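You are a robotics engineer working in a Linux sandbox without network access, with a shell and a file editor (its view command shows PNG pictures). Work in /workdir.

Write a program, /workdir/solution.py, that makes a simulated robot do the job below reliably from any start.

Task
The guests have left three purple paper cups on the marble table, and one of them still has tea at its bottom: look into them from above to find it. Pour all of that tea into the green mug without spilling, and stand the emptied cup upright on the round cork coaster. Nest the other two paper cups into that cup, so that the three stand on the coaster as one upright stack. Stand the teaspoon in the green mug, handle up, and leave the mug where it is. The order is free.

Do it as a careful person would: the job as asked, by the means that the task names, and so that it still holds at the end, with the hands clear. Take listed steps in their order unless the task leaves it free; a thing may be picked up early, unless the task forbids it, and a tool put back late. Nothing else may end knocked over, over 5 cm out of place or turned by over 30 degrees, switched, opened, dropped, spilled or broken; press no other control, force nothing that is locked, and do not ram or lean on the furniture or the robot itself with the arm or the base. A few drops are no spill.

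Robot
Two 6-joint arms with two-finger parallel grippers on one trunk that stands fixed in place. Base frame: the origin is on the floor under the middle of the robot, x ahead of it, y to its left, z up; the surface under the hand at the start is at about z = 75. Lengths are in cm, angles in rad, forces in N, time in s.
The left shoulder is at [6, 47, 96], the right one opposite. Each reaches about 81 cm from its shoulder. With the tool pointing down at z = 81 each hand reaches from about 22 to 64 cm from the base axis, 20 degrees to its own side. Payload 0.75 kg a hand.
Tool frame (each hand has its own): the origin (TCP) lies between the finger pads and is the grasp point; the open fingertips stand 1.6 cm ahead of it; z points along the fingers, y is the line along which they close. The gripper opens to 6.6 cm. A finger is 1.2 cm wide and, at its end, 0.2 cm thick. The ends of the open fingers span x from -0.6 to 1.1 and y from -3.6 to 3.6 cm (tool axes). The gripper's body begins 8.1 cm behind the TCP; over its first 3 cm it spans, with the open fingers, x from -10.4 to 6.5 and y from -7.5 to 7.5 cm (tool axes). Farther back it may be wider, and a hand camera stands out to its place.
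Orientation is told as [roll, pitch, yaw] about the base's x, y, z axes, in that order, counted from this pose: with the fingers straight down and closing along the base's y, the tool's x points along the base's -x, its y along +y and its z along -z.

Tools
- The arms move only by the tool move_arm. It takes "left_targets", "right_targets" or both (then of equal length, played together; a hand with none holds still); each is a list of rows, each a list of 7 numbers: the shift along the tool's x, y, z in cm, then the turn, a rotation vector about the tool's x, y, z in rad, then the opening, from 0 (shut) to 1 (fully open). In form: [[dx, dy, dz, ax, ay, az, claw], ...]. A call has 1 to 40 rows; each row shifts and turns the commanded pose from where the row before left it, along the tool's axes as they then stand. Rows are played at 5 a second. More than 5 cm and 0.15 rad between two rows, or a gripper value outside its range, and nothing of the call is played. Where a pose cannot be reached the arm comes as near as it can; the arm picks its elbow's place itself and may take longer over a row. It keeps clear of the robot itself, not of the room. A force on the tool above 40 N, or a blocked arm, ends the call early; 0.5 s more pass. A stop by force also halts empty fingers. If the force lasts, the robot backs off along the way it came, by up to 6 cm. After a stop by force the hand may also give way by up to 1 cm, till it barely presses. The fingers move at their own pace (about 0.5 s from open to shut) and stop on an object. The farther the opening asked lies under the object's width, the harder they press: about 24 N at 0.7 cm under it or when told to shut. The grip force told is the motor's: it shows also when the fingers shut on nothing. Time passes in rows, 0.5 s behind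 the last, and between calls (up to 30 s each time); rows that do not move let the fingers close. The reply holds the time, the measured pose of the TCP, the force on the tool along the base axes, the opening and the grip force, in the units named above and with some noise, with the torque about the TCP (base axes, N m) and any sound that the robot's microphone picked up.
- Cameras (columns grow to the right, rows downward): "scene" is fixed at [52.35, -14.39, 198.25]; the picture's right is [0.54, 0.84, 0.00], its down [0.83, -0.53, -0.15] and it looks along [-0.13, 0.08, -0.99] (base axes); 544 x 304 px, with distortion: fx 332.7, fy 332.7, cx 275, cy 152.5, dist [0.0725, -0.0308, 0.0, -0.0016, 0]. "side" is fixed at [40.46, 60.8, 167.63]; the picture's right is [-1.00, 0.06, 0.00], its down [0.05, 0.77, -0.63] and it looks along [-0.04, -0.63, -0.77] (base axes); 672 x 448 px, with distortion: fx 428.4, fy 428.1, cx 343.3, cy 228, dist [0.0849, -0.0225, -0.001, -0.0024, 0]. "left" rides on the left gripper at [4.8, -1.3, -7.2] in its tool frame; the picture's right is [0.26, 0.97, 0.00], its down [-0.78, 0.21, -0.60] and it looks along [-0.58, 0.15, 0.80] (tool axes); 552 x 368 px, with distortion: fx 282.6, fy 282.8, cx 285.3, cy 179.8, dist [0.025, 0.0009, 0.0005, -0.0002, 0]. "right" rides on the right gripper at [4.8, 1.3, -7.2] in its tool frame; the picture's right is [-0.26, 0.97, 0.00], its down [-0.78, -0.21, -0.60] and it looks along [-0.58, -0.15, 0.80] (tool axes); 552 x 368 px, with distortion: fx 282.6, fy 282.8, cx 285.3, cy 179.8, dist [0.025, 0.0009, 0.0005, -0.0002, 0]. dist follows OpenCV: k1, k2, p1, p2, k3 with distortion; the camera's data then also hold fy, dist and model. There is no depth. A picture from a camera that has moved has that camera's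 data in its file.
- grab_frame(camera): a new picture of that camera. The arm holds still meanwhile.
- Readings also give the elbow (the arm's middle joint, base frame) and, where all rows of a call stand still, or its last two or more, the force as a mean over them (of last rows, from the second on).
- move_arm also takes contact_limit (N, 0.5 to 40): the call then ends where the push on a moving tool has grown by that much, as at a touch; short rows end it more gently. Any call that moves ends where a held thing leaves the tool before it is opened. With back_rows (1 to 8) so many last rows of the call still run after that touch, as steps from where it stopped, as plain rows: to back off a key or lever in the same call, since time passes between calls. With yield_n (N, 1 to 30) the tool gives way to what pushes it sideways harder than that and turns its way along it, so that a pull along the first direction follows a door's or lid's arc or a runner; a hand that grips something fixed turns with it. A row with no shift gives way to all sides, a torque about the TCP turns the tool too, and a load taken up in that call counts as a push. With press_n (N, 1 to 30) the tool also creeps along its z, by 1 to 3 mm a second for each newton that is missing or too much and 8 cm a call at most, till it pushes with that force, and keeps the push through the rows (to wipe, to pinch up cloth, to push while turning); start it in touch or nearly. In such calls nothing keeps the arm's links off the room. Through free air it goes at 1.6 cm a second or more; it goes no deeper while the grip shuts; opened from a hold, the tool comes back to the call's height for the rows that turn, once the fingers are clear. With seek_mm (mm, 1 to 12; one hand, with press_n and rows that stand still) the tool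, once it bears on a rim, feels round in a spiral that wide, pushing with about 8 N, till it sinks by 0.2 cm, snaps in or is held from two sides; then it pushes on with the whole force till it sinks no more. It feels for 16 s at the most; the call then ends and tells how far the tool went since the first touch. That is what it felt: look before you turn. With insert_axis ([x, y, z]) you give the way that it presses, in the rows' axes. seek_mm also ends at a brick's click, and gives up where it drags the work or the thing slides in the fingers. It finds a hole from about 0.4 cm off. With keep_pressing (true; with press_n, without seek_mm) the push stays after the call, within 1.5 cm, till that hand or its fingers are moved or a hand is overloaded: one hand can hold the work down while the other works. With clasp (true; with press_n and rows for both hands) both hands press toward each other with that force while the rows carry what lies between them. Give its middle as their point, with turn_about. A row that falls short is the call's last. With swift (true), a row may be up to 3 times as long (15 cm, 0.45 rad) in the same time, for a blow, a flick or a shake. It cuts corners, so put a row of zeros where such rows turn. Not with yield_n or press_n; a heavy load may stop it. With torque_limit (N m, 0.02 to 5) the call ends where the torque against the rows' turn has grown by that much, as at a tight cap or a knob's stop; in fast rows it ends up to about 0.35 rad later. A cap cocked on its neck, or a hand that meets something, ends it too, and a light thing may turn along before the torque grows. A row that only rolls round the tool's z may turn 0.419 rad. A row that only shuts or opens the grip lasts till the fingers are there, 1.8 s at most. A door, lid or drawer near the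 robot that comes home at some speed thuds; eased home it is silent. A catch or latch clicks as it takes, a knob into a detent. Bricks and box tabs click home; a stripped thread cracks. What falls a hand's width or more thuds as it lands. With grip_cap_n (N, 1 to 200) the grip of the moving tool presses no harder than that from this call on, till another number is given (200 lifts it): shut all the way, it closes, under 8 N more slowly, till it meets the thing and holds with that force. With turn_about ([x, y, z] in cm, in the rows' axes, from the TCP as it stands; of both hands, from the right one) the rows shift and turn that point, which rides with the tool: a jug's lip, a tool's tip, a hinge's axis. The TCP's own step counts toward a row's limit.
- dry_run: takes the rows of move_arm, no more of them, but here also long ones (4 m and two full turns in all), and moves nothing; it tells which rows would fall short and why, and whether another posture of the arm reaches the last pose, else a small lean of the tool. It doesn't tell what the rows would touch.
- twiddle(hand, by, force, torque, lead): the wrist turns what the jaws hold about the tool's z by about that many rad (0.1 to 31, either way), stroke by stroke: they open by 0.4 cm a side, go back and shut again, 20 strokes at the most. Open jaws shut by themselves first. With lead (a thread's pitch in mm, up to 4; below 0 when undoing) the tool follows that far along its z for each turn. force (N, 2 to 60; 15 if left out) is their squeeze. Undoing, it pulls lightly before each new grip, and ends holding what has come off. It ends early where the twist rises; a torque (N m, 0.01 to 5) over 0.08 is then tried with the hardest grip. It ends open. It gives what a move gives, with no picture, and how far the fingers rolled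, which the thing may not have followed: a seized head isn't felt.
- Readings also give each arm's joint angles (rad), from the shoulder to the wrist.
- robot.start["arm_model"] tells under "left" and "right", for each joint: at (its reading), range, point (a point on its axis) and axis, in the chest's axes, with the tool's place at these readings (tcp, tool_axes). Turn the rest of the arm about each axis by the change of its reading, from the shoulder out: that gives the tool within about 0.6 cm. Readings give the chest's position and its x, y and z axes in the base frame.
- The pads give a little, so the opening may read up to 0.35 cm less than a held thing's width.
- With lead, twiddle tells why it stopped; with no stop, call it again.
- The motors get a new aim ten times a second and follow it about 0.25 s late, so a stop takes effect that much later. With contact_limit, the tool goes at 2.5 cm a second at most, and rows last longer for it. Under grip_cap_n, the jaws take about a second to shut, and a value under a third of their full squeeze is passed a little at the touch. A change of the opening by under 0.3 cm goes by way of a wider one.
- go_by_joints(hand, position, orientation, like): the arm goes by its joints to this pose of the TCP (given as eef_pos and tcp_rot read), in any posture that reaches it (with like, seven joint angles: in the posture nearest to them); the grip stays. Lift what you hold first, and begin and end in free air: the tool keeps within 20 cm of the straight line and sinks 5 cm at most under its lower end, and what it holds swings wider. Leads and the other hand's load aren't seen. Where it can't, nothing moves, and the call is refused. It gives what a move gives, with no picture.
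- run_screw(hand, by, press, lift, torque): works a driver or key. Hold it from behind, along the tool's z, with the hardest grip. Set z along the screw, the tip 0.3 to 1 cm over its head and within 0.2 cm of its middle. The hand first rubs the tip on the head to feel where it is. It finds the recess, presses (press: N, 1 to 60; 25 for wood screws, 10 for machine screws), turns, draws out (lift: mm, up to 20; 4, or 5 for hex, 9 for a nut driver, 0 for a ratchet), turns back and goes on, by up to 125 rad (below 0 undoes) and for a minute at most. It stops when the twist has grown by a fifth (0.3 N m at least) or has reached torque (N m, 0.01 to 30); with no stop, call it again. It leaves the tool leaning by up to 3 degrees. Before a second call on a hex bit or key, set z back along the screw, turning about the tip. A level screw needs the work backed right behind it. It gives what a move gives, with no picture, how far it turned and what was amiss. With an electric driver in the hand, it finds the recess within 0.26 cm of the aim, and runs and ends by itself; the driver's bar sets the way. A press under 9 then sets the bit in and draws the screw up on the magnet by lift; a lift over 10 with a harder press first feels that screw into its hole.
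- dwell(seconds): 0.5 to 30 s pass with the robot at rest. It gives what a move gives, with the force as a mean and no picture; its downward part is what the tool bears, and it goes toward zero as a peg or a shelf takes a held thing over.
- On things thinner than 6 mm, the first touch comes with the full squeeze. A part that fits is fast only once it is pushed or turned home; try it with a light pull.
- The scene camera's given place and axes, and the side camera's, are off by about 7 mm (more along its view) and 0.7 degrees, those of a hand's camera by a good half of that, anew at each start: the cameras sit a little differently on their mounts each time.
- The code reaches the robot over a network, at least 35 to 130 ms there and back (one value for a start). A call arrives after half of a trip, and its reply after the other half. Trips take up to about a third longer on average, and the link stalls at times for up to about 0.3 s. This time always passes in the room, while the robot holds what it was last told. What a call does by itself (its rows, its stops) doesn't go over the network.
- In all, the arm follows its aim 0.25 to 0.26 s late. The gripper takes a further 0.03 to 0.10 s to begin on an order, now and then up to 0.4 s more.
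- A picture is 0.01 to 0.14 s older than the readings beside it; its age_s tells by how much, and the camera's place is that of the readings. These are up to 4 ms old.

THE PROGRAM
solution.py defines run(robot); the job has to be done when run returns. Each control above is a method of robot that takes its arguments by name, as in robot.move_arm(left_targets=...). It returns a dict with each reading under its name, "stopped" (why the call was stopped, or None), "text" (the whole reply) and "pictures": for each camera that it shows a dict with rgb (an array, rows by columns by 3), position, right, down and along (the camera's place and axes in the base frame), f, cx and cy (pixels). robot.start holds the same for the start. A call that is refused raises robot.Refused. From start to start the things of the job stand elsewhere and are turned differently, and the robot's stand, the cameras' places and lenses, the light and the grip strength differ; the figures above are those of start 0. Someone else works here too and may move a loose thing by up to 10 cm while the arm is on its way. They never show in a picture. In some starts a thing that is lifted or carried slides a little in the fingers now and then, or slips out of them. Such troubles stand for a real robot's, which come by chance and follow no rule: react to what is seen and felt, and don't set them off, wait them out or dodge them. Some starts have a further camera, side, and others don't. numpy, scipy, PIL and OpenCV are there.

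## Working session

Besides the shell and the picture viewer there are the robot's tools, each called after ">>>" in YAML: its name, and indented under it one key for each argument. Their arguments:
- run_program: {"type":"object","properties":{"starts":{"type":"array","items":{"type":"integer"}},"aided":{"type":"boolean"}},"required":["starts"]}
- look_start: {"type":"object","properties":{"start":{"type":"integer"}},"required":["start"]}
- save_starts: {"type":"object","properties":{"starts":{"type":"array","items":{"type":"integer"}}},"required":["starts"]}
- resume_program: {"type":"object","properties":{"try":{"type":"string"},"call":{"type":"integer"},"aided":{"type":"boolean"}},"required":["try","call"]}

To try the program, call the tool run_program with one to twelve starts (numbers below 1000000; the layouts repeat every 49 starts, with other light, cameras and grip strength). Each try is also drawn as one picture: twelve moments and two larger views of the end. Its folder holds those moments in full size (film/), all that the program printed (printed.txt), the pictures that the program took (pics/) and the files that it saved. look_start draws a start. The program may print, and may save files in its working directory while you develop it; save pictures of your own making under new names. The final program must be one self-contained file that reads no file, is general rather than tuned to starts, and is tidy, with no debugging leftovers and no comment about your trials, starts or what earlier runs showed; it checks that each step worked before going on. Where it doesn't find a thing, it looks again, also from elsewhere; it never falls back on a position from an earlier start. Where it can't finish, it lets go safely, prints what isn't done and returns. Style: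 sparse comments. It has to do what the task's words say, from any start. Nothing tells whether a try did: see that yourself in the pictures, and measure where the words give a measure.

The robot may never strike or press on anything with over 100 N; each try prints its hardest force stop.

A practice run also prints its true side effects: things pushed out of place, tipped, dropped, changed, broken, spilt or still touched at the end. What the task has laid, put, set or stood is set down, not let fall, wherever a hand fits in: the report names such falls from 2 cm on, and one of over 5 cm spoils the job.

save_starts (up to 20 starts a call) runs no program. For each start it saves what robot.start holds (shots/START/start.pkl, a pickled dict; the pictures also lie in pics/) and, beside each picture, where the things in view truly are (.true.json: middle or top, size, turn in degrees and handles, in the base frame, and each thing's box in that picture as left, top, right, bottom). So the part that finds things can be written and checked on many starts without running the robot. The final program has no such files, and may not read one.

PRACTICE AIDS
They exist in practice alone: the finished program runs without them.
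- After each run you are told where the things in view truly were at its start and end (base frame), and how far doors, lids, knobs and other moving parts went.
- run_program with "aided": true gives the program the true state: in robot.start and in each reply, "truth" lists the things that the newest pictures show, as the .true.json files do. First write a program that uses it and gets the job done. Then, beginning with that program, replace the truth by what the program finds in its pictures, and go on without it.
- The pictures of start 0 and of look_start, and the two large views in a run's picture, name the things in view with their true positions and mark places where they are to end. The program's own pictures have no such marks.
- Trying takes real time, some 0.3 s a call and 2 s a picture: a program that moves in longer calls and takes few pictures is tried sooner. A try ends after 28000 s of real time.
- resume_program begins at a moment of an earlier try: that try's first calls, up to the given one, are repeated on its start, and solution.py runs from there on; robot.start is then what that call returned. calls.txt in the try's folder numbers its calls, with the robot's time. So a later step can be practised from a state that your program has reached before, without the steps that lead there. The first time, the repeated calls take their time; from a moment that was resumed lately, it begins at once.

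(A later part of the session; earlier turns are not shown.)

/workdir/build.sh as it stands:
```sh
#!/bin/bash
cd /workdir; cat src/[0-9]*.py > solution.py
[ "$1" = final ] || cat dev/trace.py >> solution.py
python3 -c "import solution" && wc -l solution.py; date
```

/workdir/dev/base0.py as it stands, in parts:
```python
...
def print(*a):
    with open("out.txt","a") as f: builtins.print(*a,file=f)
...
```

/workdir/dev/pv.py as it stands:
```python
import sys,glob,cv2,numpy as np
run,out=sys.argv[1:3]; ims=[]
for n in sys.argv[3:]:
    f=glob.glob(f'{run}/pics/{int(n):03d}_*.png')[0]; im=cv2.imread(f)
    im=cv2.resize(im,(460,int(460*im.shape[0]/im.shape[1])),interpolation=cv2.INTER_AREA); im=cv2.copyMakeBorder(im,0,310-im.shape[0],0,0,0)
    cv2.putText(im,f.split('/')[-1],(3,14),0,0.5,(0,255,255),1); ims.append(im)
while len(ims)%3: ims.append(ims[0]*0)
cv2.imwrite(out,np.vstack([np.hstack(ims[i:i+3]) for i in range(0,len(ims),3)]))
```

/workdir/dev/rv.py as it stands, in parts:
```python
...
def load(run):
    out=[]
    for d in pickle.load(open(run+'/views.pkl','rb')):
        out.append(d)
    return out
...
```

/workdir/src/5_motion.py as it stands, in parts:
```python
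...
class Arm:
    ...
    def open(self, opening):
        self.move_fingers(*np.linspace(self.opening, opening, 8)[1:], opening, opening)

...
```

>>> run_program:
  starts: [5066,5068,5079]
  aided: true

```text
start 5066: the program ran to its end; ended at 493 s after 278 calls; force stops 0; side effects: none; picture: runs/061_start5066/film.png
truly, at the start (base frame, cm): used paper cup middle [50.2, 3.1, 82.7], turned -148.0 degrees; mug middle [42.2, -18.0, 79.7], turned 101.0 degrees; coaster top [39.1, 32.5, 75.6], turned -144.0 degrees; used paper cup middle [59.9, 26.3, 82.7], turned -161.0 degrees; used paper cup middle [55.6, 42.2, 82.7], turned -18.0 degrees; cup far top [59.9, 26.3, 75.9], turned -161.0 degrees; teaspoon middle [51.2, -52.7, 75.7], turned -177.0 degrees; mug green top [42.5, -19.8, 75.7], turned 101.0 degrees; coaster middle [39.1, 32.5, 75.3], turned -144.0 degrees
truly, at the end (base frame, cm): used paper cup middle [38.8, 32.4, 83.3], turned -104.0 degrees; mug middle [42.2, -18.0, 79.7], turned 101.0 degrees; coaster top [39.1, 32.5, 75.6], turned -144.0 degrees; used paper cup middle [38.8, 32.4, 84.8], turned -33.0 degrees; cup near top [38.8, 32.4, 76.5], turned -104.0 degrees; used paper cup middle [38.8, 32.4, 86.1], turned -159.0 degrees; cup right top [38.8, 32.4, 77.9], turned -33.0 degrees; teaspoon middle [41.5, -17.5, 82.3], turned -77.0 degrees; mug green top [42.5, -19.8, 75.7], turned 101.0 degrees; coaster middle [39.1, 32.5, 75.3], turned -144.0 degrees
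All done.

start 5068: the program ran to its end; ended at 587 s after 323 calls; force stops 0; side effects: none; picture: runs/061_start5068/film.png
truly, at the start (base frame, cm): used paper cup middle [30.7, 1.0, 82.7], turned -61.0 degrees; mug middle [34.9, -24.8, 79.7], turned 133.0 degrees; coaster top [34.0, 20.9, 75.6], turned -159.0 degrees; used paper cup middle [48.9, 14.8, 82.7], turned 15.0 degrees; cup near top [30.7, 1.0, 75.9], turned -61.0 degrees; used paper cup middle [35.6, 39.8, 82.7], turned -35.0 degrees; cup far top [48.9, 14.8, 75.9], turned 15.0 degrees; teaspoon middle [30.5, -41.7, 75.7], turned -90.0 degrees; coaster middle [34.0, 20.9, 75.3], turned -159.0 degrees
truly, at the end (base frame, cm): used paper cup middle [33.8, 21.2, 83.3], turned -56.0 degrees; mug middle [34.9, -24.8, 79.7], turned 133.0 degrees; coaster top [34.0, 20.9, 75.6], turned -159.0 degrees; used paper cup middle [33.8, 21.2, 84.7], turned -1.0 degrees; cup near top [33.8, 21.2, 76.5], turned -56.0 degrees; used paper cup middle [33.8, 21.2, 86.5], turned -80.0 degrees; cup far top [33.8, 21.2, 77.8], turned -1.0 degrees; teaspoon middle [35.1, -24.1, 82.1], turned -58.0 degrees
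Setback: the teaspoon's handle is not in the fingers
All done.

start 5079: the program ran to its end; ended at 487 s after 279 calls; force stops 0; side effects: none; picture: runs/061_start5079/film.png
truly, at the start (base frame, cm): used paper cup middle [31.8, 1.8, 82.7], turned -76.0 degrees; mug middle [41.8, -19.9, 79.7], turned 42.0 degrees; coaster top [42.2, 18.6, 75.6], turned 177.0 degrees; used paper cup middle [56.1, 9.4, 82.7], turned 42.0 degrees; cup near top [31.8, 1.8, 75.9], turned -76.0 degrees; used paper cup middle [34.4, 31.5, 82.7], turned 12.0 degrees; cup far top [56.1, 9.4, 75.9], turned 42.0 degrees; teaspoon middle [27.7, -50.8, 75.7], turned -12.0 degrees; mug green top [40.5, -21.1, 75.7], turned 42.0 degrees; coaster middle [42.2, 18.6, 75.3], turned 177.0 degrees
truly, at the end (base frame, cm): used paper cup middle [41.9, 18.3, 83.3], turned -43.0 degrees; mug middle [41.8, -19.9, 79.7], turned 42.0 degrees; coaster top [42.2, 18.6, 75.6], turned 177.0 degrees; used paper cup middle [41.9, 18.3, 85.1], turned -14.0 degrees; cup near top [41.9, 18.3, 76.5], turned -43.0 degrees; used paper cup middle [41.9, 18.3, 86.7], turned 42.0 degrees; cup right top [41.9, 18.3, 78.3], turned -14.0 degrees; teaspoon middle [42.9, -21.7, 82.3], turned 164.0 degrees; mug green top [40.5, -21.1, 75.7], turned 42.0 degrees
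All done.
```

```bash
cd /workdir && awk '/stand_in_mug/{f=1} f' runs/061_start5068/out.txt | grep -v "settle\|sight" | cut -c1-170 | head -70; echo; grep -n "MOVED" runs/061*/out.txt | cut -c1-200
```

```text
173   309   > stand_in_mug
173   309    > find
176   313     spoons z190 [('[30.0 -42.0]', -92, 0.61), ('[47.6 -61.1]', -59, 0.25)] ('true', '[30.5 -41.7 75.7]', -90.0, 0, [75.0, 76.4])
177   313     spoons z190 [('[52.7 -49.1]', -67, 0.24), ('[56.4 -43.8]', 164, 0.23)] ('true', '[30.5 -41.7 75.7]', -90.0, 0, [75.0, 76.4])
177   313     > find_near 
179   323      spoons z106 [('[29.8 -42.1]', -93, 0.46), ('[11.3 -51.0]', 63, 0.19)] ('true', '[30.5 -41.7 75.7]', -90.0, 0, [75.0, 76.4])
179   323      handle ('[29.8 -42.1]', -93) -> ('[30.1 -42.0]', -90) 10.82 ('true', '[30.5 -41.7 75.7]', -90.0, 0, [75.0, 76.4])
181   328      spoons z98 [('[30.1 -41.9]', -93, 0.56), ('[52.8 -64.0]', 173, 0.17)] ('true', '[30.5 -41.7 75.7]', -90.0, 0, [75.0, 76.4])
181   328      handle ('[30.1 -41.9]', -93) -> ('[30.3 -42.1]', -91) 9.45 ('true', '[30.5 -41.7 75.7]', -90.0, 0, [75.0, 76.4])
181   328    > pick  right
182   328     spoon plan None
182   328     spoon plan ('right', 'lean -0.45')
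186   337     handle ('[30.2 -42.0]', -91) -> ('[30.1 -42.0]', -90) 10.72 ('true', '[30.5 -41.7 75.7]', -90.0, 0, [75.0, 76.4])
190   341     handle ('[30.1 -42.0]', -90) -> ('[30.2 -41.9]', -90) 8.91 ('true', '[30.5 -41.7 75.7]', -90.0, 0, [75.0, 76.4])
200   352     feel_down want 76.70 at 76.64 aimed 76.64 F [-4 1 3]
201   354     spoon grip 0.64 33.2 believed [30.4 -42.1 75.6] tilt 0 ('true', '[30.6 -41.7 75.7]', -90.0, 3, [74.9, 76.6])
202   356     !! move_arm stopped in row 8 (right hand): the held thing left the tool; the commanded pose is now the measured one ['stopped in row 8 (right hand): the hel
202   356     SETBACK check_grip the teaspoon's handle is not in the fingers
202   356   > take_stock
202   356    > recover
202   356     SETBACK check_grip the teaspoon's handle is not in the fingers
202   356     > release
208   374   > check_mug
215   387    inspect mug tea True spoon None foot [35.9 -26.4 75.0] ('true', '[30.4 -41.6 75.7]', -90.0, 0, [75.0, 76.4])
218   394    inspect mug tea True spoon None foot [35.9 -26.4 75.0] ('true', '[30.4 -41.6 75.7]', -90.0, 0, [75.0, 76.4])
221   405    inspect mug tea True spoon None foot [35.9 -26.4 75.0] ('true', '[30.4 -41.6 75.7]', -90.0, 0, [75.0, 76.4])
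221   405   > stand_in_mug
221   405    > find
224   408     spoons z190 [('[29.9 -41.9]', -91, 0.61), ('[47.4 -61.1]', -56, 0.25)] ('true', '[30.4 -41.6 75.7]', -90.0, 0, [75.0, 76.4])
225   408     spoons z190 [('[52.7 -49.1]', -67, 0.25), ('[56.5 -43.8]', 165, 0.2)] ('true', '[30.4 -41.6 75.7]', -90.0, 0, [75.0, 76.4])
225   408     > find_near 
227   414      spoons z106 [('[29.9 -41.8]', -93, 0.41), ('[26.9 -37.4]', -155, 0.1)] ('true', '[30.4 -41.6 75.7]', -90.0, 0, [75.0, 76.4])
227   414      handle ('[29.9 -41.8]', -93) -> ('[30.1 -41.8]', -90) 10.59 ('true', '[30.4 -41.6 75.7]', -90.0, 0, [75.0, 76.4])
229   419      spoons z102 [('[30.0 -42.0]', -94, 0.51), ('[52.1 -38.2]', 84, 0.15)] ('true', '[30.4 -41.6 75.7]', -90.0, 0, [75.0, 76.4])
229   419      handle ('[30.0 -42.0]', -94) -> ('[30.1 -41.9]', -90) 11.26 ('true', '[30.4 -41.6 75.7]', -90.0, 0, [75.0, 76.4])
229   419    > pick  right
230   419     spoon plan None
230   419     spoon plan ('right', 'lean -0.45')
234   428     handle ('[30.1 -41.8]', -90) -> ('[30.1 -41.7]', -90) 6.18 ('true', '[30.4 -41.6 75.7]', -90.0, 0, [75.0, 76.4])
236   429     handle ('[30.1 -41.7]', -90) -> ('[30.1 -41.8]', -90) 6.27 ('true', '[30.4 -41.6 75.7]', -90.0, 0, [75.0, 76.4])
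242   435     feel_down want 76.70 at 76.94 aimed 76.94 F [1 1 3]
243   438     spoon grip 0.62 32.8 believed [30.1 -41.8 75.9] tilt -0 ('true', '[30.4 -41.6 75.7]', -91.0, 1, [75.0, 76.5])
244   440     spoon grip 0.62 32.6 believed [30.2 -41.8 78.8] tilt -0 ('true', '[30.5 -41.6 78.6]', -91.0, 1, [77.8, 79.3])
244   440    > put 
244   440     > bring 
245   440    > put 
245   440     > bring 
248   451      spoon grip 0.59 33.0 believed [36.2 -6.4 80.1] tilt -1 ('true', '[36.1 -5.7 79.6]', -76.0, 3, [78.5, 80.7])
255   458     > release
258   466   > check_mug
261   480    inspect mug tea True spoon None foot [35.9 -26.4 75.0] ('true', '[36.1 -5.3 75.7]', -76.0, 0, [75.0, 76.4])
264   491    inspect mug tea True spoon None foot [35.9 -26.4 75.0] ('true', '[36.1 -5.3 75.7]', -76.0, 0, [75.0, 76.4])
267   499    inspect mug tea True spoon None foot [35.9 -26.4 75.0] ('true', '[36.1 -5.3 75.7]', -76.0, 0, [75.0, 76.4])
267   499   > stand_in_mug
267   499    > find
269   500     spoons z190 [('[36.1 -5.2]', -78, 0.49), ('[47.4 -61.1]', -56, 0.25)] ('true', '[36.1 -5.3 75.7]', -76.0, 0, [75.0, 76.4])
270   500     spoons z190 [('[36.0 -5.3]', -78, 0.46), ('[59.0 -54.6]', 157, 0.22)] ('true', '[36.1 -5.3 75.7]', -76.0, 0, [75.0, 76.4])
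270   500     > find_near 
272   511      spoons z98 [('[36.0 -5.6]', -74, 0.68), ('[22.1 -13.2]', 104, 0.12)] ('true', '[36.1 -5.3 75.7]', -76.0, 0, [75.0, 76.4])
272   511      handle ('[36.0 -5.6]', -74) -> ('[36.0 -5.5]', -77) 14.40 ('true', '[36.1 -5.3 75.7]', -76.0, 0, [75.0, 76.4])
274   514      spoons z106 [('[36.1 -5.6]', -75, 0.6), ('[20.9 -12.4]', -177, 0.11)] ('true', '[36.1 -5.3 75.7]', -76.0, 0, [75.0, 76.4])
274   514      handle ('[36.1 -5.6]', -75) -> ('[36.0 -5.4]', -77) 11.53 ('true', '[36.1 -5.3 75.7]', -76.0, 0, [75.0, 76.4])
274   514    > pick  right
275   514     spoon plan ('right', 'lean 0.10')
278   520     handle ('[36.0 -5.4]', -77) -> ('[35.9 -5.6]', -76) 11.16 ('true', '[36.1 -5.3 75.7]', -76.0, 0, [75.0, 76.4])
283   525     handle ('[35.9 -5.6]', -76) -> ('[36.0 -5.7]', -76) 9.63 ('true', '[36.1 -5.3 75.7]', -76.0, 0, [75.0, 76.4])
303   545     feel_down want 76.65 at 76.88 aimed 76.88 F [2 4 3]
304   548     spoon grip 0.67 33.5 believed [36.3 -5.3 75.9] tilt 1 ('true', '[36.4 -5.2 75.7]', -76.0, 5, [74.9, 76.6])
305   550     spoon grip 0.67 32.6 believed [36.4 -5.4 78.7] tilt 0 ('true', '[36.5 -5.3 78.5]', -76.0, 4, [77.7, 79.3])
305   550    > put 

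runs/061_start5066/out.txt:126:140   251     ** MOVED used paper cup [38.9 32.2 86.5] -> [(array([38.9, 32.4, 84.8]), 0)] tcp ['[37 29 93]', '[29 -45 119]']
runs/061_start5066/out.txt:155:172   304     ** MOVED used paper cup [38.8 32.5 87.6] -> [(array([38.8, 32.4, 86.1]), 0)] tcp ['[35 35 95]', '[29 -45 119]']
runs/061_start5066/out.txt:237:271   475      ** MOVED teaspoon [ 42.2 -19.8  83.9] -> [(array([ 41.5, -17.5,  82.3]), 72)] tcp ['[30 45 118]', '[43 -20 87]']
runs/061_start5068/out.txt:122:142   252     ** MOVED used paper cup [33.9 21.2 86.5] -> [(array([34. , 21.3, 84.7]), 0)] tcp ['[34 25 93]', '[29 -45 118]']
runs/061_start5068/out.txt:150:169   294     ** MOVED used paper cup [33.7 21.2 87.8] -> [(array([33.8, 21.2, 86.5]), 0)] tcp ['[30 20 95]', '[29 -45 118]']
runs/061_start5068/out.txt:269:316   569      ** MOVED teaspoon [ 35.8 -25.3  83.7] -> [(array([ 35.1, -24.1,  82.1]), 68)] tcp ['[29 45 118]', '[36 -26 86]']
runs/061_start5079/out.txt:110:118   217     ** MOVED used paper cup [34.4 31.5 82.7] -> [(array([37.9, 35.3, 82.7]), 0)] tcp ['[33 46 116]', '[30 -45 119]']
runs/061_start5079/out.txt:139:146   251     ** MOVED used paper cup [42.  18.5 86.3] -> [(array([42. , 18.5, 85.1]), 0)] tcp ['[39 19 94]', '[30 -45 119]']
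runs/061_start5079/out.txt:171:185   306     ** MOVED used paper cup [41.9 18.3 88.1] -> [(array([41.9, 18.3, 86.7]), 0)] tcp ['[38 18 95]', '[30 -44 119]']
runs/061_start5079/out.txt:253:272   474      ** MOVED teaspoon [ 40.7 -21.   83.9] -> [(array([ 42.9, -21.7,  82.3]), 71)] tcp ['[30 45 118]', '[40 -21 87]']
```

```bash
cd /workdir && ./build.sh final && cp solution.py old/run062.py && tail -8 solution.py
```

```text
1791 solution.py
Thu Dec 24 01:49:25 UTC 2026

def run(robot):
    job = Job(robot)
    job.work_through(job.next_cup_step, job.take_stock)
    job.work_through(job.next_spoon_step)
    if not job.not_done():
        job.work_through(job.next_cup_step, job.take_stock)
    print("Not done: " + "; ".join(job.not_done()) if job.not_done() else "All done.")
```

>>> run_program:
  starts: [5096,5099,5100,5103,5104,5107,5110,5114,5115,5118,5119,5122]

```text
start 5096: the program ran to its end; ended at 394 s after 234 calls; force stops 0; side effects: none; picture: runs/062_start5096/film.png
truly, at the start (base frame, cm): used paper cup middle [39.8, -1.3, 82.7], turned -71.0 degrees; mug middle [40.4, -18.5, 79.7], turned 87.0 degrees; coaster top [33.0, 15.1, 75.6], turned -134.0 degrees; used paper cup middle [55.4, 8.2, 82.7], turned 87.0 degrees; used paper cup middle [46.4, 30.4, 82.7], turned 56.0 degrees; cup far top [55.4, 8.2, 75.9], turned 87.0 degrees; teaspoon middle [45.4, -54.3, 75.7], turned 117.0 degrees; mug green top [40.3, -20.3, 75.7], turned 87.0 degrees; coaster middle [33.0, 15.1, 75.3], turned -134.0 degrees
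truly, at the end (base frame, cm): used paper cup middle [33.0, 15.2, 83.3], turned -35.0 degrees; mug middle [40.4, -18.5, 79.7], turned 87.0 degrees; coaster top [33.0, 15.1, 75.6], turned -134.0 degrees; used paper cup middle [33.0, 15.2, 85.2], turned 27.0 degrees; cup near top [33.0, 15.2, 76.5], turned -35.0 degrees; used paper cup middle [33.0, 15.2, 86.5], turned 81.0 degrees; cup right top [33.0, 15.2, 78.3], turned 27.0 degrees; teaspoon middle [42.0, -22.1, 82.3], turned 132.0 degrees; mug green top [40.3, -20.3, 75.7], turned 87.0 degrees
All done.

start 5099: the program ran to its end; ended at 380 s after 207 calls; force stops 0; side effects: none; picture: runs/062_start5099/film.png
truly, at the start (base frame, cm): used paper cup middle [32.7, 16.2, 82.7], turned -97.0 degrees; mug middle [35.6, 1.6, 79.7], turned 169.0 degrees; coaster top [44.6, 36.7, 75.6], turned -110.0 degrees; used paper cup middle [59.7, 28.1, 82.7], turned 101.0 degrees; used paper cup middle [40.4, 50.9, 82.7], turned 69.0 degrees; cup far top [59.7, 28.1, 75.9], turned 101.0 degrees; teaspoon middle [39.4, -40.9, 75.7], turned -45.0 degrees; mug green top [37.4, 1.3, 75.7], turned 169.0 degrees; coaster middle [44.6, 36.7, 75.3], turned -110.0 degrees
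truly, at the end (base frame, cm): used paper cup middle [44.2, 36.7, 83.3], turned -64.0 degrees; mug middle [35.6, 1.6, 79.7], turned 169.0 degrees; coaster top [44.6, 36.7, 75.6], turned -110.0 degrees; used paper cup middle [44.2, 36.7, 85.0], turned 40.0 degrees; cup near top [44.2, 36.7, 76.5], turned -64.0 degrees; used paper cup middle [44.2, 36.7, 86.8], turned 101.0 degrees; cup right top [44.2, 36.7, 78.1], turned 40.0 degrees; teaspoon middle [37.4, 3.8, 82.3], turned -92.0 degrees; mug green top [37.4, 1.3, 75.7], turned 169.0 degrees; coaster middle [44.6, 36.7, 75.3], turned -110.0 degrees
All done.

start 5100: the program ran to its end; ended at 470 s after 254 calls; force stops 0; side effects: none; picture: runs/062_start5100/film.png
truly, at the start (base frame, cm): used paper cup middle [37.0, 17.7, 82.7], turned 59.0 degrees; mug middle [36.6, -3.2, 79.7], turned -58.0 degrees; coaster top [32.2, 33.4, 75.6], turned -30.0 degrees; used paper cup middle [58.3, 25.0, 82.7], turned 144.0 degrees; used paper cup middle [38.7, 48.6, 82.7], turned -48.0 degrees; cup far top [58.3, 25.0, 75.9], turned 144.0 degrees; teaspoon middle [40.3, -32.6, 75.7], turned 121.0 degrees; mug green top [35.6, -1.7, 75.7], turned -58.0 degrees; coaster middle [32.2, 33.4, 75.3], turned -30.0 degrees
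truly, at the end (base frame, cm): used paper cup middle [32.0, 33.4, 83.3], turned 74.0 degrees; mug middle [36.6, -3.2, 79.7], turned -58.0 degrees; coaster top [32.2, 33.4, 75.6], turned -30.0 degrees; used paper cup middle [32.0, 33.4, 84.7], turned -71.0 degrees; cup near top [32.0, 33.4, 76.5], turned 74.0 degrees; used paper cup middle [32.0, 33.4, 86.3], turned 160.0 degrees; cup right top [32.0, 33.4, 77.8], turned -71.0 degrees; teaspoon middle [37.5, -1.2, 81.9], turned -164.0 degrees; mug green top [35.6, -1.7, 75.7], turned -58.0 degrees; coaster middle [32.2, 33.4, 75.3], turned -30.0 degrees
Setback: not found standing: cup
All done.

start 5103: the program ran to its end; ended at 620 s after 341 calls; force stops 0; side effects: none; picture: runs/062_start5103/film.png
truly, at the start (base frame, cm): used paper cup middle [40.9, -5.0, 82.7], turned 65.0 degrees; mug middle [29.2, -25.9, 79.7], turned -139.0 degrees; coaster top [30.4, 15.8, 75.6], turned 31.0 degrees; used paper cup middle [54.0, 11.2, 82.7], turned 115.0 degrees; used paper cup middle [49.4, 30.0, 82.7], turned 5.0 degrees; cup far top [54.0, 11.2, 75.9], turned 115.0 degrees; teaspoon middle [35.3, -54.6, 75.7], turned -48.0 degrees; mug green top [30.6, -24.7, 75.7], turned -139.0 degrees; coaster middle [30.4, 15.8, 75.3], turned 31.0 degrees
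truly, at the end (base frame, cm): used paper cup middle [30.3, 16.0, 83.3], turned 80.0 degrees; mug middle [29.2, -25.9, 79.7], turned -139.0 degrees; coaster top [30.4, 15.8, 75.6], turned 31.0 degrees; used paper cup middle [30.3, 16.0, 84.7], turned -28.0 degrees; cup near top [30.3, 16.0, 76.5], turned 80.0 degrees; used paper cup middle [30.3, 16.0, 86.3], turned 101.0 degrees; cup right top [30.3, 16.0, 77.8], turned -28.0 degrees; teaspoon middle [28.7, -23.0, 82.3], turned -38.0 degrees; mug green top [30.6, -24.7, 75.7], turned -139.0 degrees
Setback: the right arm stopped early: stopped in row 14 (right hand): the held thing left the tool; the commanded pose is now the measured one
Setback: the teaspoon's handle is not in the fingers
All done.

start 5104: the program ran to its end; ended at 351 s after 208 calls; force stops 0; side effects: none; picture: runs/062_start5104/film.png
truly, at the start (base frame, cm): used paper cup middle [42.3, 22.5, 82.7], turned -69.0 degrees; mug middle [49.6, -4.1, 79.7], turned -81.0 degrees; coaster top [51.6, 39.3, 75.6], turned -97.0 degrees; used paper cup middle [66.3, 28.1, 82.7], turned 149.0 degrees; used paper cup middle [54.7, 52.8, 82.7], turned 125.0 degrees; teaspoon middle [55.1, -42.2, 75.7], turned -52.0 degrees; mug green top [49.3, -2.3, 75.7], turned -81.0 degrees; coaster middle [51.6, 39.3, 75.3], turned -97.0 degrees
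truly, at the end (base frame, cm): used paper cup middle [51.3, 39.3, 83.3], turned -55.0 degrees; mug middle [49.6, -4.1, 79.7], turned -81.0 degrees; coaster top [51.7, 39.3, 75.6], turned -97.0 degrees; used paper cup middle [51.3, 39.3, 84.7], turned 107.0 degrees; cup near top [51.3, 39.3, 76.5], turned -55.0 degrees; used paper cup middle [51.3, 39.3, 86.0], turned 161.0 degrees; cup right top [51.3, 39.3, 77.9], turned 107.0 degrees; teaspoon middle [49.3, -2.1, 82.7], turned 90.0 degrees; mug green top [49.3, -2.3, 75.7], turned -81.0 degrees
All done.

start 5107: the program ran to its end; ended at 460 s after 242 calls; force stops 0; side effects: none; picture: runs/062_start5107/film.png
truly, at the start (base frame, cm): used paper cup middle [29.9, 14.0, 82.7], turned 148.0 degrees; mug middle [45.2, -3.4, 79.7], turned -128.0 degrees; coaster top [34.8, 31.7, 75.6], turned 104.0 degrees; used paper cup middle [51.8, 26.8, 82.7], turned 46.0 degrees; used paper cup middle [43.6, 46.6, 82.7], turned 118.0 degrees; teaspoon middle [28.0, -39.1, 75.7], turned -71.0 degrees; mug green top [46.3, -2.0, 75.7], turned -128.0 degrees; coaster middle [34.8, 31.7, 75.3], turned 104.0 degrees
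truly, at the end (base frame, cm): used paper cup middle [35.2, 32.1, 83.3], turned -175.0 degrees; mug middle [45.2, -3.4, 79.7], turned -128.0 degrees; coaster top [34.8, 31.7, 75.6], turned 104.0 degrees; used paper cup middle [35.2, 32.1, 85.1], turned 107.0 degrees; cup near top [35.2, 32.1, 76.5], turned -175.0 degrees; used paper cup middle [35.2, 32.1, 86.9], turned 44.0 degrees; cup right top [35.2, 32.1, 78.2], turned 107.0 degrees; teaspoon middle [45.9, 0.5, 82.3], turned -82.0 degrees; mug green top [46.3, -2.0, 75.7], turned -128.0 degrees; coaster middle [34.8, 31.7, 75.3], turned 104.0 degrees
Setback: the right arm stopped early: stopped in row 11 (right hand): the held thing left the tool; the commanded pose is now the measured one
All done.

start 5110: the program ran to its end; ended at 432 s after 223 calls; force stops 0; side effects: none; picture: runs/062_start5110/film.png
truly, at the start (base frame, cm): used paper cup middle [31.0, 4.4, 82.7], turned 121.0 degrees; mug middle [26.8, -14.1, 79.7], turned 23.0 degrees; coaster top [25.7, 22.8, 75.6], turned -1.0 degrees; used paper cup middle [54.4, 22.3, 82.7], turned -74.0 degrees; used paper cup middle [41.2, 29.9, 82.7], turned -1.0 degrees; teaspoon middle [30.9, -49.1, 75.7], turned -86.0 degrees; mug green top [25.2, -14.8, 75.7], turned 23.0 degrees; coaster middle [25.7, 22.8, 75.3], turned -1.0 degrees
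truly, at the end (base frame, cm): used paper cup middle [25.7, 22.9, 83.3], turned 152.0 degrees; mug middle [26.8, -14.1, 79.7], turned 23.0 degrees; coaster top [25.7, 22.8, 75.6], turned -2.0 degrees; used paper cup middle [25.7, 22.9, 84.8], turned -12.0 degrees; cup near top [25.7, 22.9, 76.5], turned 152.0 degrees; used paper cup middle [25.7, 22.9, 86.2], turned -102.0 degrees; cup right top [25.7, 22.9, 78.0], turned -12.0 degrees; teaspoon middle [24.3, -12.3, 82.3], turned -58.0 degrees; mug green top [25.2, -14.8, 75.7], turned 23.0 degrees
All done.

start 5114: the program ran to its end; ended at 403 s after 211 calls; force stops 0; side effects: none; picture: runs/062_start5114/film.png
truly, at the start (base frame, cm): used paper cup middle [32.6, 12.2, 82.7], turned 159.0 degrees; mug middle [36.5, -12.6, 79.7], turned 127.0 degrees; coaster top [29.0, 25.5, 75.6], turned -90.0 degrees; used paper cup middle [56.3, 23.9, 82.7], turned 52.0 degrees; used paper cup middle [37.8, 38.9, 82.7], turned 140.0 degrees; cup far top [56.3, 23.9, 75.9], turned 52.0 degrees; teaspoon middle [29.6, -43.2, 75.7], turned -56.0 degrees; mug green top [37.6, -14.0, 75.7], turned 127.0 degrees; coaster middle [29.0, 25.5, 75.3], turned -90.0 degrees
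truly, at the end (base frame, cm): used paper cup middle [28.9, 25.5, 83.3], turned -172.0 degrees; mug middle [36.5, -12.6, 79.7], turned 127.0 degrees; coaster top [29.0, 25.5, 75.6], turned -90.0 degrees; used paper cup middle [28.9, 25.5, 85.1], turned 127.0 degrees; cup near top [28.9, 25.5, 76.5], turned -172.0 degrees; used paper cup middle [28.9, 25.5, 86.5], turned 19.0 degrees; cup right top [28.9, 25.5, 78.3], turned 127.0 degrees; teaspoon middle [37.1, -12.0, 82.0], turned -80.0 degrees; mug green top [37.6, -14.0, 75.7], turned 127.0 degrees
All done.

start 5115: the program ran to its end; ended at 579 s after 314 calls; force stops 0; side effects: none; picture: runs/062_start5115/film.png
truly, at the start (base frame, cm): used paper cup middle [50.2, 3.1, 82.7], turned -148.0 degrees; mug middle [42.2, -18.0, 79.7], turned 101.0 degrees; coaster top [39.1, 32.5, 75.6], turned -144.0 degrees; used paper cup middle [59.9, 26.3, 82.7], turned -161.0 degrees; used paper cup middle [55.6, 42.2, 82.7], turned -18.0 degrees; cup far top [59.9, 26.3, 75.9], turned -161.0 degrees; teaspoon middle [51.2, -52.7, 75.7], turned -177.0 degrees; mug green top [42.5, -19.8, 75.7], turned 101.0 degrees; coaster middle [39.1, 32.5, 75.3], turned -144.0 degrees
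truly, at the end (base frame, cm): used paper cup middle [38.7, 32.7, 83.3], turned -100.0 degrees; mug middle [42.2, -18.0, 79.7], turned 101.0 degrees; coaster top [39.1, 32.5, 75.6], turned -144.0 degrees; used paper cup middle [38.7, 32.7, 85.1], turned -34.0 degrees; cup near top [38.7, 32.7, 76.5], turned -100.0 degrees; used paper cup middle [38.7, 32.7, 86.5], turned -161.0 degrees; cup right top [38.7, 32.7, 78.3], turned -34.0 degrees; teaspoon middle [41.4, -17.6, 82.3], turned -68.0 degrees; mug green top [42.5, -19.8, 75.7], turned 101.0 degrees; coaster middle [39.1, 32.5, 75.3], turned -144.0 degrees
Setback: the right arm stopped early: stopped in row 14 (right hand): the held thing left the tool; the commanded pose is now the measured one
Setback: the right arm stopped early: stopped in row 9 (right hand): the held thing left the tool; the commanded pose is now the measured one
All done.

start 5118: the program ran to its end; ended at 410 s after 217 calls; force stops 0; side effects: none; picture: runs/062_start5118/film.png
truly, at the start (base frame, cm): used paper cup middle [30.1, 13.5, 82.7], turned -6.0 degrees; mug middle [37.2, -7.0, 79.7], turned 122.0 degrees; coaster top [30.7, 34.4, 75.6], turned -172.0 degrees; used paper cup middle [55.2, 26.1, 82.7], turned -140.0 degrees; used paper cup middle [43.4, 51.0, 82.7], turned 147.0 degrees; cup far top [55.2, 26.1, 75.9], turned -140.0 degrees; teaspoon middle [38.0, -42.8, 75.7], turned 130.0 degrees; mug green top [38.1, -8.5, 75.7], turned 122.0 degrees; coaster middle [30.7, 34.4, 75.3], turned -172.0 degrees
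truly, at the end (base frame, cm): used paper cup middle [30.6, 34.5, 83.3], turned 68.0 degrees; mug middle [37.2, -7.0, 79.7], turned 122.0 degrees; coaster top [30.7, 34.4, 75.6], turned -172.0 degrees; used paper cup middle [30.6, 34.5, 84.7], turned 122.0 degrees; cup near top [30.6, 34.5, 76.5], turned 68.0 degrees; used paper cup middle [30.6, 34.5, 86.0], turned -130.0 degrees; cup right top [30.6, 34.5, 77.8], turned 122.0 degrees; teaspoon middle [40.1, -9.9, 82.2], turned 146.0 degrees; mug green top [38.1, -8.5, 75.7], turned 122.0 degrees; coaster middle [30.7, 34.4, 75.3], turned -172.0 degrees
Setback: the cup slides out of the fingers
All done.

start 5119: the program ran to its end; ended at 473 s after 241 calls; force stops 1, the hardest at 56 N; side effects: none; picture: runs/062_start5119/film.png
truly, at the start (base frame, cm): used paper cup middle [34.6, 20.4, 82.7], turned -44.0 degrees; mug middle [34.6, 5.3, 79.7], turned 43.0 degrees; coaster top [32.6, 39.3, 75.6], turned -84.0 degrees; used paper cup middle [48.9, 35.6, 82.7], turned -103.0 degrees; used paper cup middle [38.7, 56.2, 82.7], turned 43.0 degrees; cup far top [48.9, 35.6, 75.9], turned -103.0 degrees; teaspoon middle [47.8, -34.4, 75.7], turned -87.0 degrees; mug green top [33.3, 4.1, 75.7], turned 43.0 degrees; coaster middle [32.6, 39.3, 75.3], turned -84.0 degrees
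truly, at the end (base frame, cm): used paper cup middle [33.6, 37.5, 83.3], turned 27.0 degrees; mug middle [34.6, 5.3, 79.7], turned 43.0 degrees; coaster top [33.7, 37.7, 75.6], turned -81.0 degrees; used paper cup middle [33.6, 37.5, 84.7], turned -63.0 degrees; cup near top [33.6, 37.5, 76.5], turned 27.0 degrees; used paper cup middle [33.6, 37.5, 86.4], turned -4.0 degrees; cup far top [33.6, 37.5, 77.8], turned -63.0 degrees; teaspoon middle [32.7, 6.6, 82.3], turned -81.0 degrees; mug green top [33.3, 4.1, 75.7], turned 43.0 degrees; coaster middle [33.7, 37.7, 75.3], turned -81.0 degrees
Setback: the left arm stopped early: stopped in row 2 (left hand): the force on the tool passed its limit at 56 N (the readings are from after the stop); the commanded pose is now the measured one
All done.

start 5122: the program ran to its end; ended at 386 s after 207 calls; force stops 0; side effects: none; picture: runs/062_start5122/film.png
truly, at the start (base frame, cm): used paper cup middle [33.0, 24.7, 82.7], turned 58.0 degrees; mug middle [43.3, 6.9, 79.7], turned -84.0 degrees; coaster top [31.4, 39.5, 75.6], turned -70.0 degrees; used paper cup middle [51.6, 35.0, 82.7], turned -168.0 degrees; used paper cup middle [36.8, 54.9, 82.7], turned -13.0 degrees; cup far top [51.6, 35.0, 75.9], turned -168.0 degrees; teaspoon middle [42.2, -36.1, 75.7], turned 167.0 degrees; mug green top [43.1, 8.7, 75.7], turned -84.0 degrees; coaster middle [31.4, 39.5, 75.3], turned -70.0 degrees
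truly, at the end (base frame, cm): used paper cup middle [31.4, 39.4, 83.3], turned 89.0 degrees; mug middle [43.3, 6.9, 79.7], turned -84.0 degrees; coaster top [31.4, 39.5, 75.6], turned -70.0 degrees; used paper cup middle [31.4, 39.4, 85.1], turned -25.0 degrees; cup near top [31.4, 39.4, 76.5], turned 89.0 degrees; used paper cup middle [31.4, 39.4, 86.4], turned -169.0 degrees; cup right top [31.4, 39.4, 78.2], turned -25.0 degrees; teaspoon middle [43.3, 11.1, 82.2], turned -93.0 degrees; mug green top [43.1, 8.7, 75.7], turned -84.0 degrees; coaster middle [31.4, 39.5, 75.3], turned -70.0 degrees
All done.
```

```bash
cd /workdir && cat > dev/pl.py <<'E'
import sys,glob,json
run,a,b=sys.argv[1],int(sys.argv[2]),int(sys.argv[3]); o=[]
for f in sorted(glob.glob(run+'/pics/*.json')):
    n=int(f.split('/')[-1][:3])
    if a<=n<=b and 'true' not in f:
        c=json.load(open(f)); cam=f.split('_')[-1][:-5]
        o.append('%d%s'%(n,cam[0] if cam!='side' else 'S')+('(%.0f,%.0f,%.0f)'%tuple(c['position']) if cam in('left','right') else ''))
print(' '.join(o))
E
python3 dev/pl.py runs/062_start5119 40 200; echo; python3 dev/pl.py runs/062_start5100 0 260
```

```text
41l(35,56,108) 45l(30,24,115) 51l(27,20,101) 58l(27,20,96) 62l(27,20,99) 63s 64S 67l(28,3,102) 68l(28,3,102) 69s 70S 72l(28,3,102) 74l(29,5,101) 75l(29,5,101) 76s 77S 79l(30,7,100) 82l(31,8,99) 84l(32,9,99) 87l(33,11,98) 89l(34,13,97) 93s 94S 96l(28,34,100) 97l(28,34,100) 101l(28,33,98) 106l(28,33,102) 108s 110l(33,9,101) 114l(29,45,116) 120l(44,29,101) 127l(44,29,97) 130l(44,29,100) 131s 133l(28,33,115) 134l(28,33,115) 137l(27,33,114) 138l(27,33,114) 139s 140S 153s 154S 155l(30,53,120) 156r(30,-53,120) 158l(42,39,115) 165l(40,32,103) 168l(40,32,97) 172l(40,32,100) 173s 174S 176l(39,32,100) 177l(39,32,100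) 180l(38,32,98) 185l(38,32,104) 187s 191l(38,48,101) 196l(38,48,97) 199l(38,48,99) 200s

0l(26,35,123) 0r(25,-46,123) 0s 4s 6r(26,-63,116) 10r(39,-31,114) 14l(35,25,112) 18l(22,46,112) 22l(35,71,107) 26r(35,-59,108) 30r(55,-47,107) 34l(42,22,112) 38l(42,16,111) 42l(36,59,108) 45s 46s 48l(45,46,117) 51l(17,15,112) 53l(32,21,113) 55l(25,12,104) 58l(16,24,104) 62r(36,-8,110) 64r(21,8,109) 67r(12,-6,109) 70r(19,-22,114) 72r(12,-6,109) 76l(59,26,108) 80l(35,22,108) 84l(37,52,116) 89l(31,13,101) 95l(31,13,96) 98l(31,13,99) 99s 101l(30,-4,102) 102l(30,-4,102) 103s 104r(30,-53,120) 107l(30,-4,101) 110l(31,-2,100) 111l(31,-2,100) 112s 113r(30,-53,120) 115l(32,-0,100) 117l(32,1,99) 121l(32,3,98) 123l(33,4,98) 125l(33,7,97) 129s 130l(30,-4,102) 131r(30,-53,120) 133l(27,27,100) 134l(27,27,100) 138l(28,27,98) 142l(28,27,103) 145s 146l(30,53,120) 148r(40,-2,101) 151l(26,34,116) 154l(30,53,120) 156l(29,35,113) 161l(46,52,101) 162s 163r(30,-53,120) 166l(51,58,101) 167s 168r(30,-53,120) 171l(51,58,97) 172s 173r(30,-53,119) 176l(51,58,99) 177s 178l(51,58,99) 179r(30,-53,119) 181l(40,35,115) 182l(40,35,115) 183s 186l(40,34,114) 187l(40,34,114) 188s 198l(29,29,113) 202l(51,28,101) 207l(51,28,97) 211l(51,28,100) 212s 213l(51,28,100) 214r(30,-53,119) 216l(24,35,117) 217l(24,35,117) 218s 222l(24,34,115) 223l(24,34,115) 224s 225r(30,-53,119) 235l(35,28,119) 240s 242r(36,-40,101) 244r(34,-29,97) 245s 246l(30,53,120) 250r(44,-42,84) 252r(44,-42,82)
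```

View /workdir/runs/062_start5119/film.png

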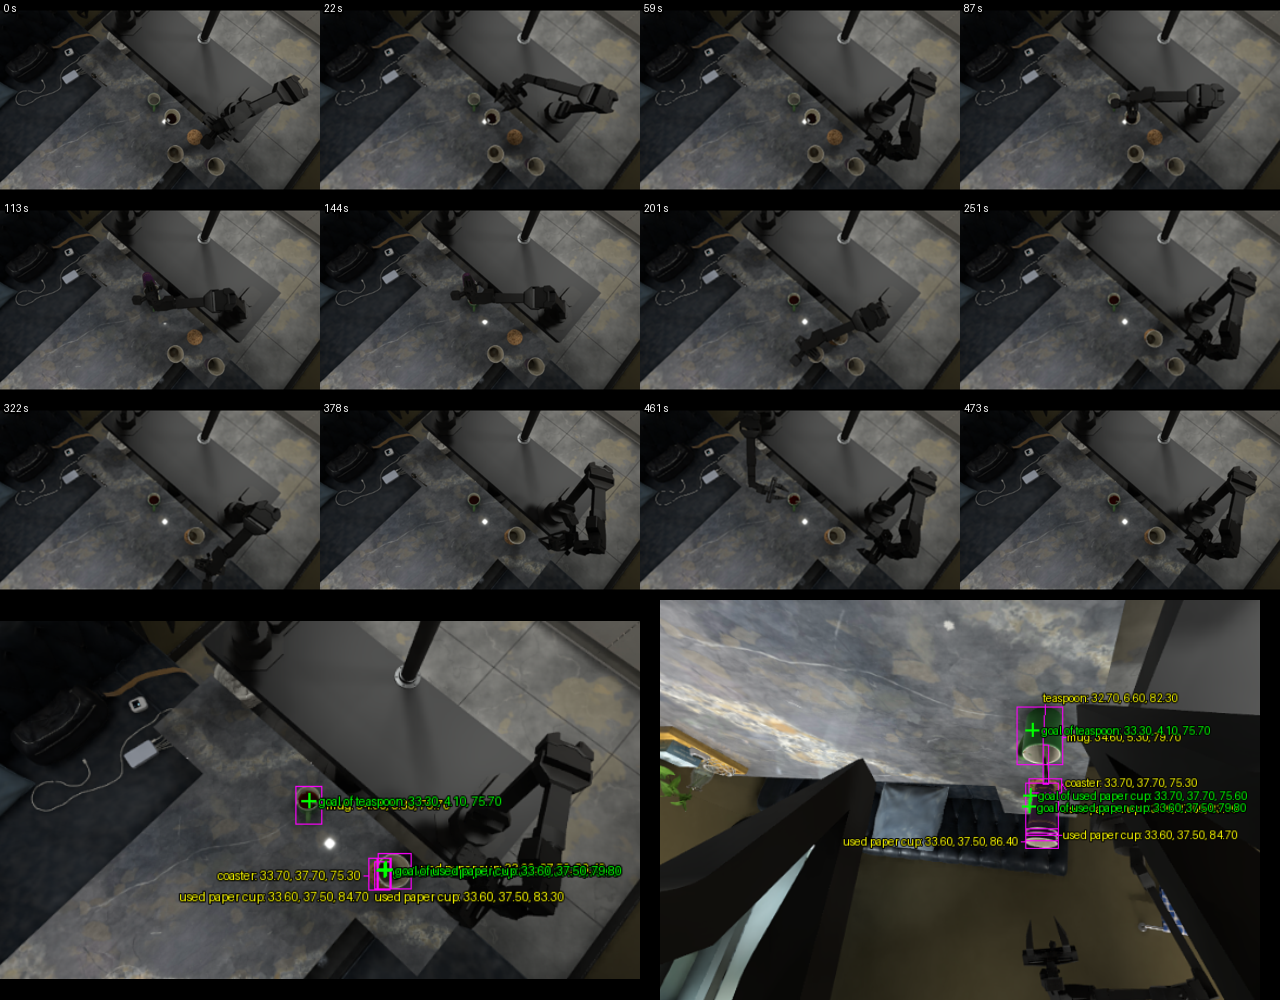

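```bash
cd /workdir && python3 dev/pv.py runs/062_start5119 v/p5119.png 114 130 137 155 158 172; grep -n grab_frame runs/062_start5119/calls.txt | wc -l; awk '$2>205 && $2<260' runs/062_start5119/calls.txt | paste - - - -; ls runs/062_start5119
```

```text
89
102 205.9 s move_arm	103 206.1 s grab_frame	104 208.4 s move_arm	105 210.4 s move_arm
106 210.6 s grab_frame	107 211.0 s grab_frame	108 216.3 s move_arm	109 216.4 s grab_frame
110 216.8 s grab_frame	111 218.4 s move_arm	112 219.6 s move_arm	113 219.8 s grab_frame
114 220.1 s grab_frame	115 220.3 s grab_frame	116 220.4 s grab_frame	117 222.4 s move_arm
118 224.6 s move_arm	119 226.9 s move_arm	120 228.1 s move_arm	121 230.8 s move_arm
122 232.9 s move_arm	123 235.8 s move_arm	124 238.8 s move_arm	125 243.2 s move_arm
126 251.4 s move_arm	127 251.5 s grab_frame	128 251.7 s grab_frame	129 251.9 s grab_frame
130 252.1 s grab_frame	131 255.9 s move_arm	132 256.0 s grab_frame	133 259.9 s move_arm
calls.txt
film
film.png
pics
printed.txt
solution.py
```

View /workdir/v/p5119.png

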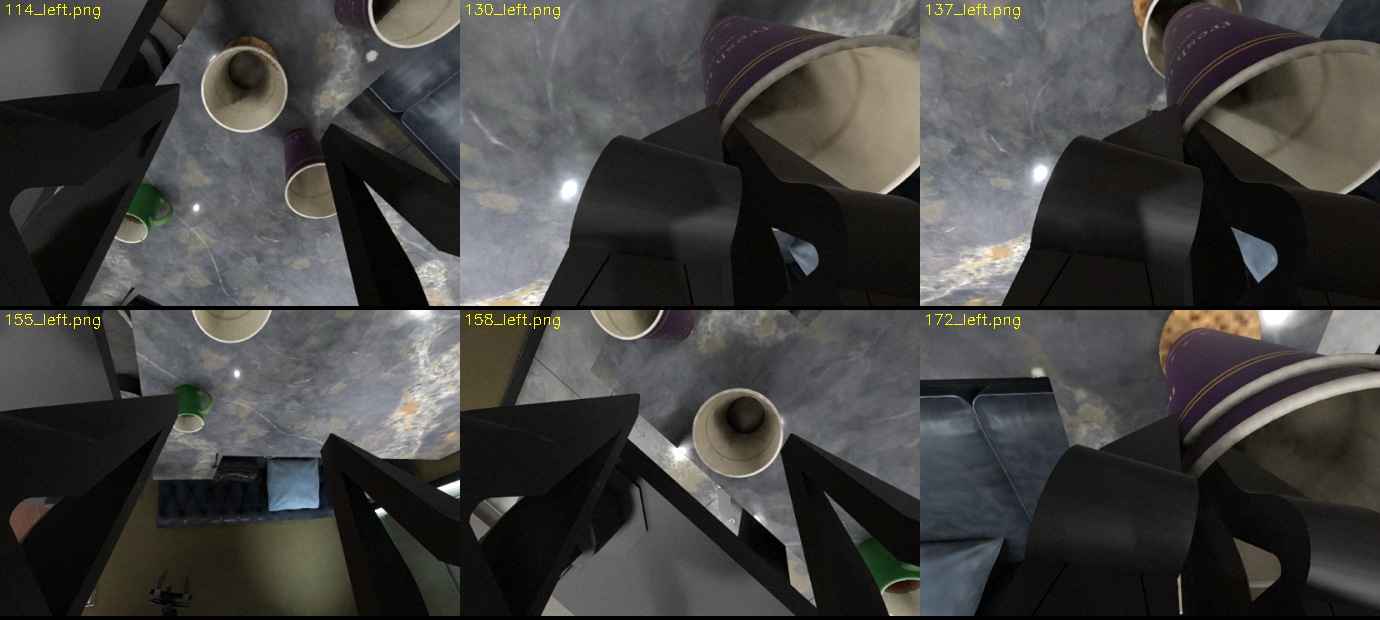

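```bash
cd /workdir && cat > solution.py <<'E'
def run(robot):
    s = robot.start
    print({k[5:]: s[k] for k in s if k.startswith("left_") and "elbow" not in k}, s.get("stopped"))
    r = robot.grab_frame(camera="side")
    print([(t["name"][-4:], t["centre"], t.get("tilt")) for t in r["truth"] if "tilt" in t and t["name"] in ("used paper cup", "coaster")])
    robot.grab_frame(camera="left")
E
```

```text
(no output)
```

>>> resume_program:
  try: "062_start5119"
  call: 121
  aided: true

```text
start 5119: the program ran to its end; ended at 231 s after 2 calls; force stops 0; side effects: cup far is still touched; picture: runs/063_start5119/film.png
truly, at the start (base frame, cm): used paper cup middle [34.6, 20.4, 82.7], turned -44.0 degrees; mug middle [34.6, 5.3, 79.7], turned 43.0 degrees; coaster top [32.6, 39.3, 75.6], turned -84.0 degrees; used paper cup middle [48.9, 35.6, 82.7], turned -103.0 degrees; used paper cup middle [38.7, 56.2, 82.7], turned 43.0 degrees; cup far top [48.9, 35.6, 75.9], turned -103.0 degrees; teaspoon middle [47.8, -34.4, 75.7], turned -87.0 degrees; mug green top [33.3, 4.1, 75.7], turned 43.0 degrees; coaster middle [32.6, 39.3, 75.3], turned -84.0 degrees
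truly, at the end (base frame, cm): used paper cup middle [32.3, 39.4, 83.3], turned 1.0 degrees; mug middle [34.6, 5.3, 79.7], turned 43.0 degrees; coaster top [32.7, 39.3, 75.6], turned -84.0 degrees; used paper cup middle [32.3, 39.3, 86.3], turned -101.0 degrees; cup near top [32.3, 39.4, 76.5], turned 1.0 degrees; used paper cup middle [38.7, 56.2, 82.7], turned 43.0 degrees; cup far top [32.2, 39.4, 79.5], turned -101.0 degrees; teaspoon middle [47.8, -34.4, 75.7], turned -87.0 degrees; mug green top [33.3, 4.1, 75.7], turned 43.0 degrees; coaster middle [32.7, 39.3, 75.3], turned -84.0 degrees
{'eef_pos': [32.51, 35.2, 93.17], 'tcp_rot': [0.12, -0.01, -0.014], 'ft_force': [2.4, 0.0, 7.4], 'torque': [0.15, 0.47, 0.1], 'opening': 0.08, 'gripper_force': 29.8, 'joint angles': [0.496, -0.096, 0.0, 2.131, -0.122, 1.157, 0.534]} None
[(' cup', [32.3, 39.4, 83.3], 0), (' cup', [32.3, 39.3, 86.3], 1), (' cup', [38.7, 56.2, 82.7], 0), ('ster', [32.7, 39.3, 75.3], 0)]
```

>>> resume_program:
  try: "062_start5119"
  call: 122
  aided: true

```text
start 5119: the program ran to its end; ended at 233 s after 2 calls; force stops 1, the hardest at 56 N; side effects: cup far is still touched; picture: runs/064_start5119/film.png
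truly, at the start (base frame, cm): used paper cup middle [34.6, 20.4, 82.7], turned -44.0 degrees; mug middle [34.6, 5.3, 79.7], turned 43.0 degrees; coaster top [32.6, 39.3, 75.6], turned -84.0 degrees; used paper cup middle [48.9, 35.6, 82.7], turned -103.0 degrees; used paper cup middle [38.7, 56.2, 82.7], turned 43.0 degrees; cup far top [48.9, 35.6, 75.9], turned -103.0 degrees; teaspoon middle [47.8, -34.4, 75.7], turned -87.0 degrees; mug green top [33.3, 4.1, 75.7], turned 43.0 degrees; coaster middle [32.6, 39.3, 75.3], turned -84.0 degrees
truly, at the end (base frame, cm): used paper cup middle [35.5, 37.6, 83.4], turned 24.0 degrees; mug middle [34.6, 5.3, 79.7], turned 43.0 degrees; coaster top [33.7, 37.7, 75.6], turned -81.0 degrees; used paper cup middle [35.5, 37.5, 84.8], turned -66.0 degrees; cup near top [35.7, 37.8, 76.6], turned 24.0 degrees; used paper cup middle [38.7, 56.2, 82.7], turned 43.0 degrees; cup far top [35.6, 37.7, 77.9], turned -66.0 degrees; teaspoon middle [47.8, -34.4, 75.7], turned -87.0 degrees; mug green top [33.3, 4.1, 75.7], turned 43.0 degrees; coaster middle [33.7, 37.7, 75.3], turned -81.0 degrees
{'eef_pos': [32.71, 35.35, 93.71], 'tcp_rot': [0.127, -0.029, -0.021], 'ft_force': [0.7, -0.9, 2.9], 'mean force': [1.99, -1.79, 7.93], 'torque': [0.2, 0.24, -0.01], 'opening': 0.94, 'gripper_force': 0.1, 'joint angles': [0.497, -0.11, 0.0, 2.128, -0.138, 1.161, 0.536]} stopped in row 2 (left hand): the force on the tool passed its limit at 56 N (the readings are from after the stop); the commanded pose is now the measured one
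[(' cup', [34.8, 36.9, 83.8], 11), (' cup', [33.6, 35.8, 90.8], 12), (' cup', [38.7, 56.2, 82.7], 0), ('ster', [33.7, 37.7, 75.3], 0)]
```

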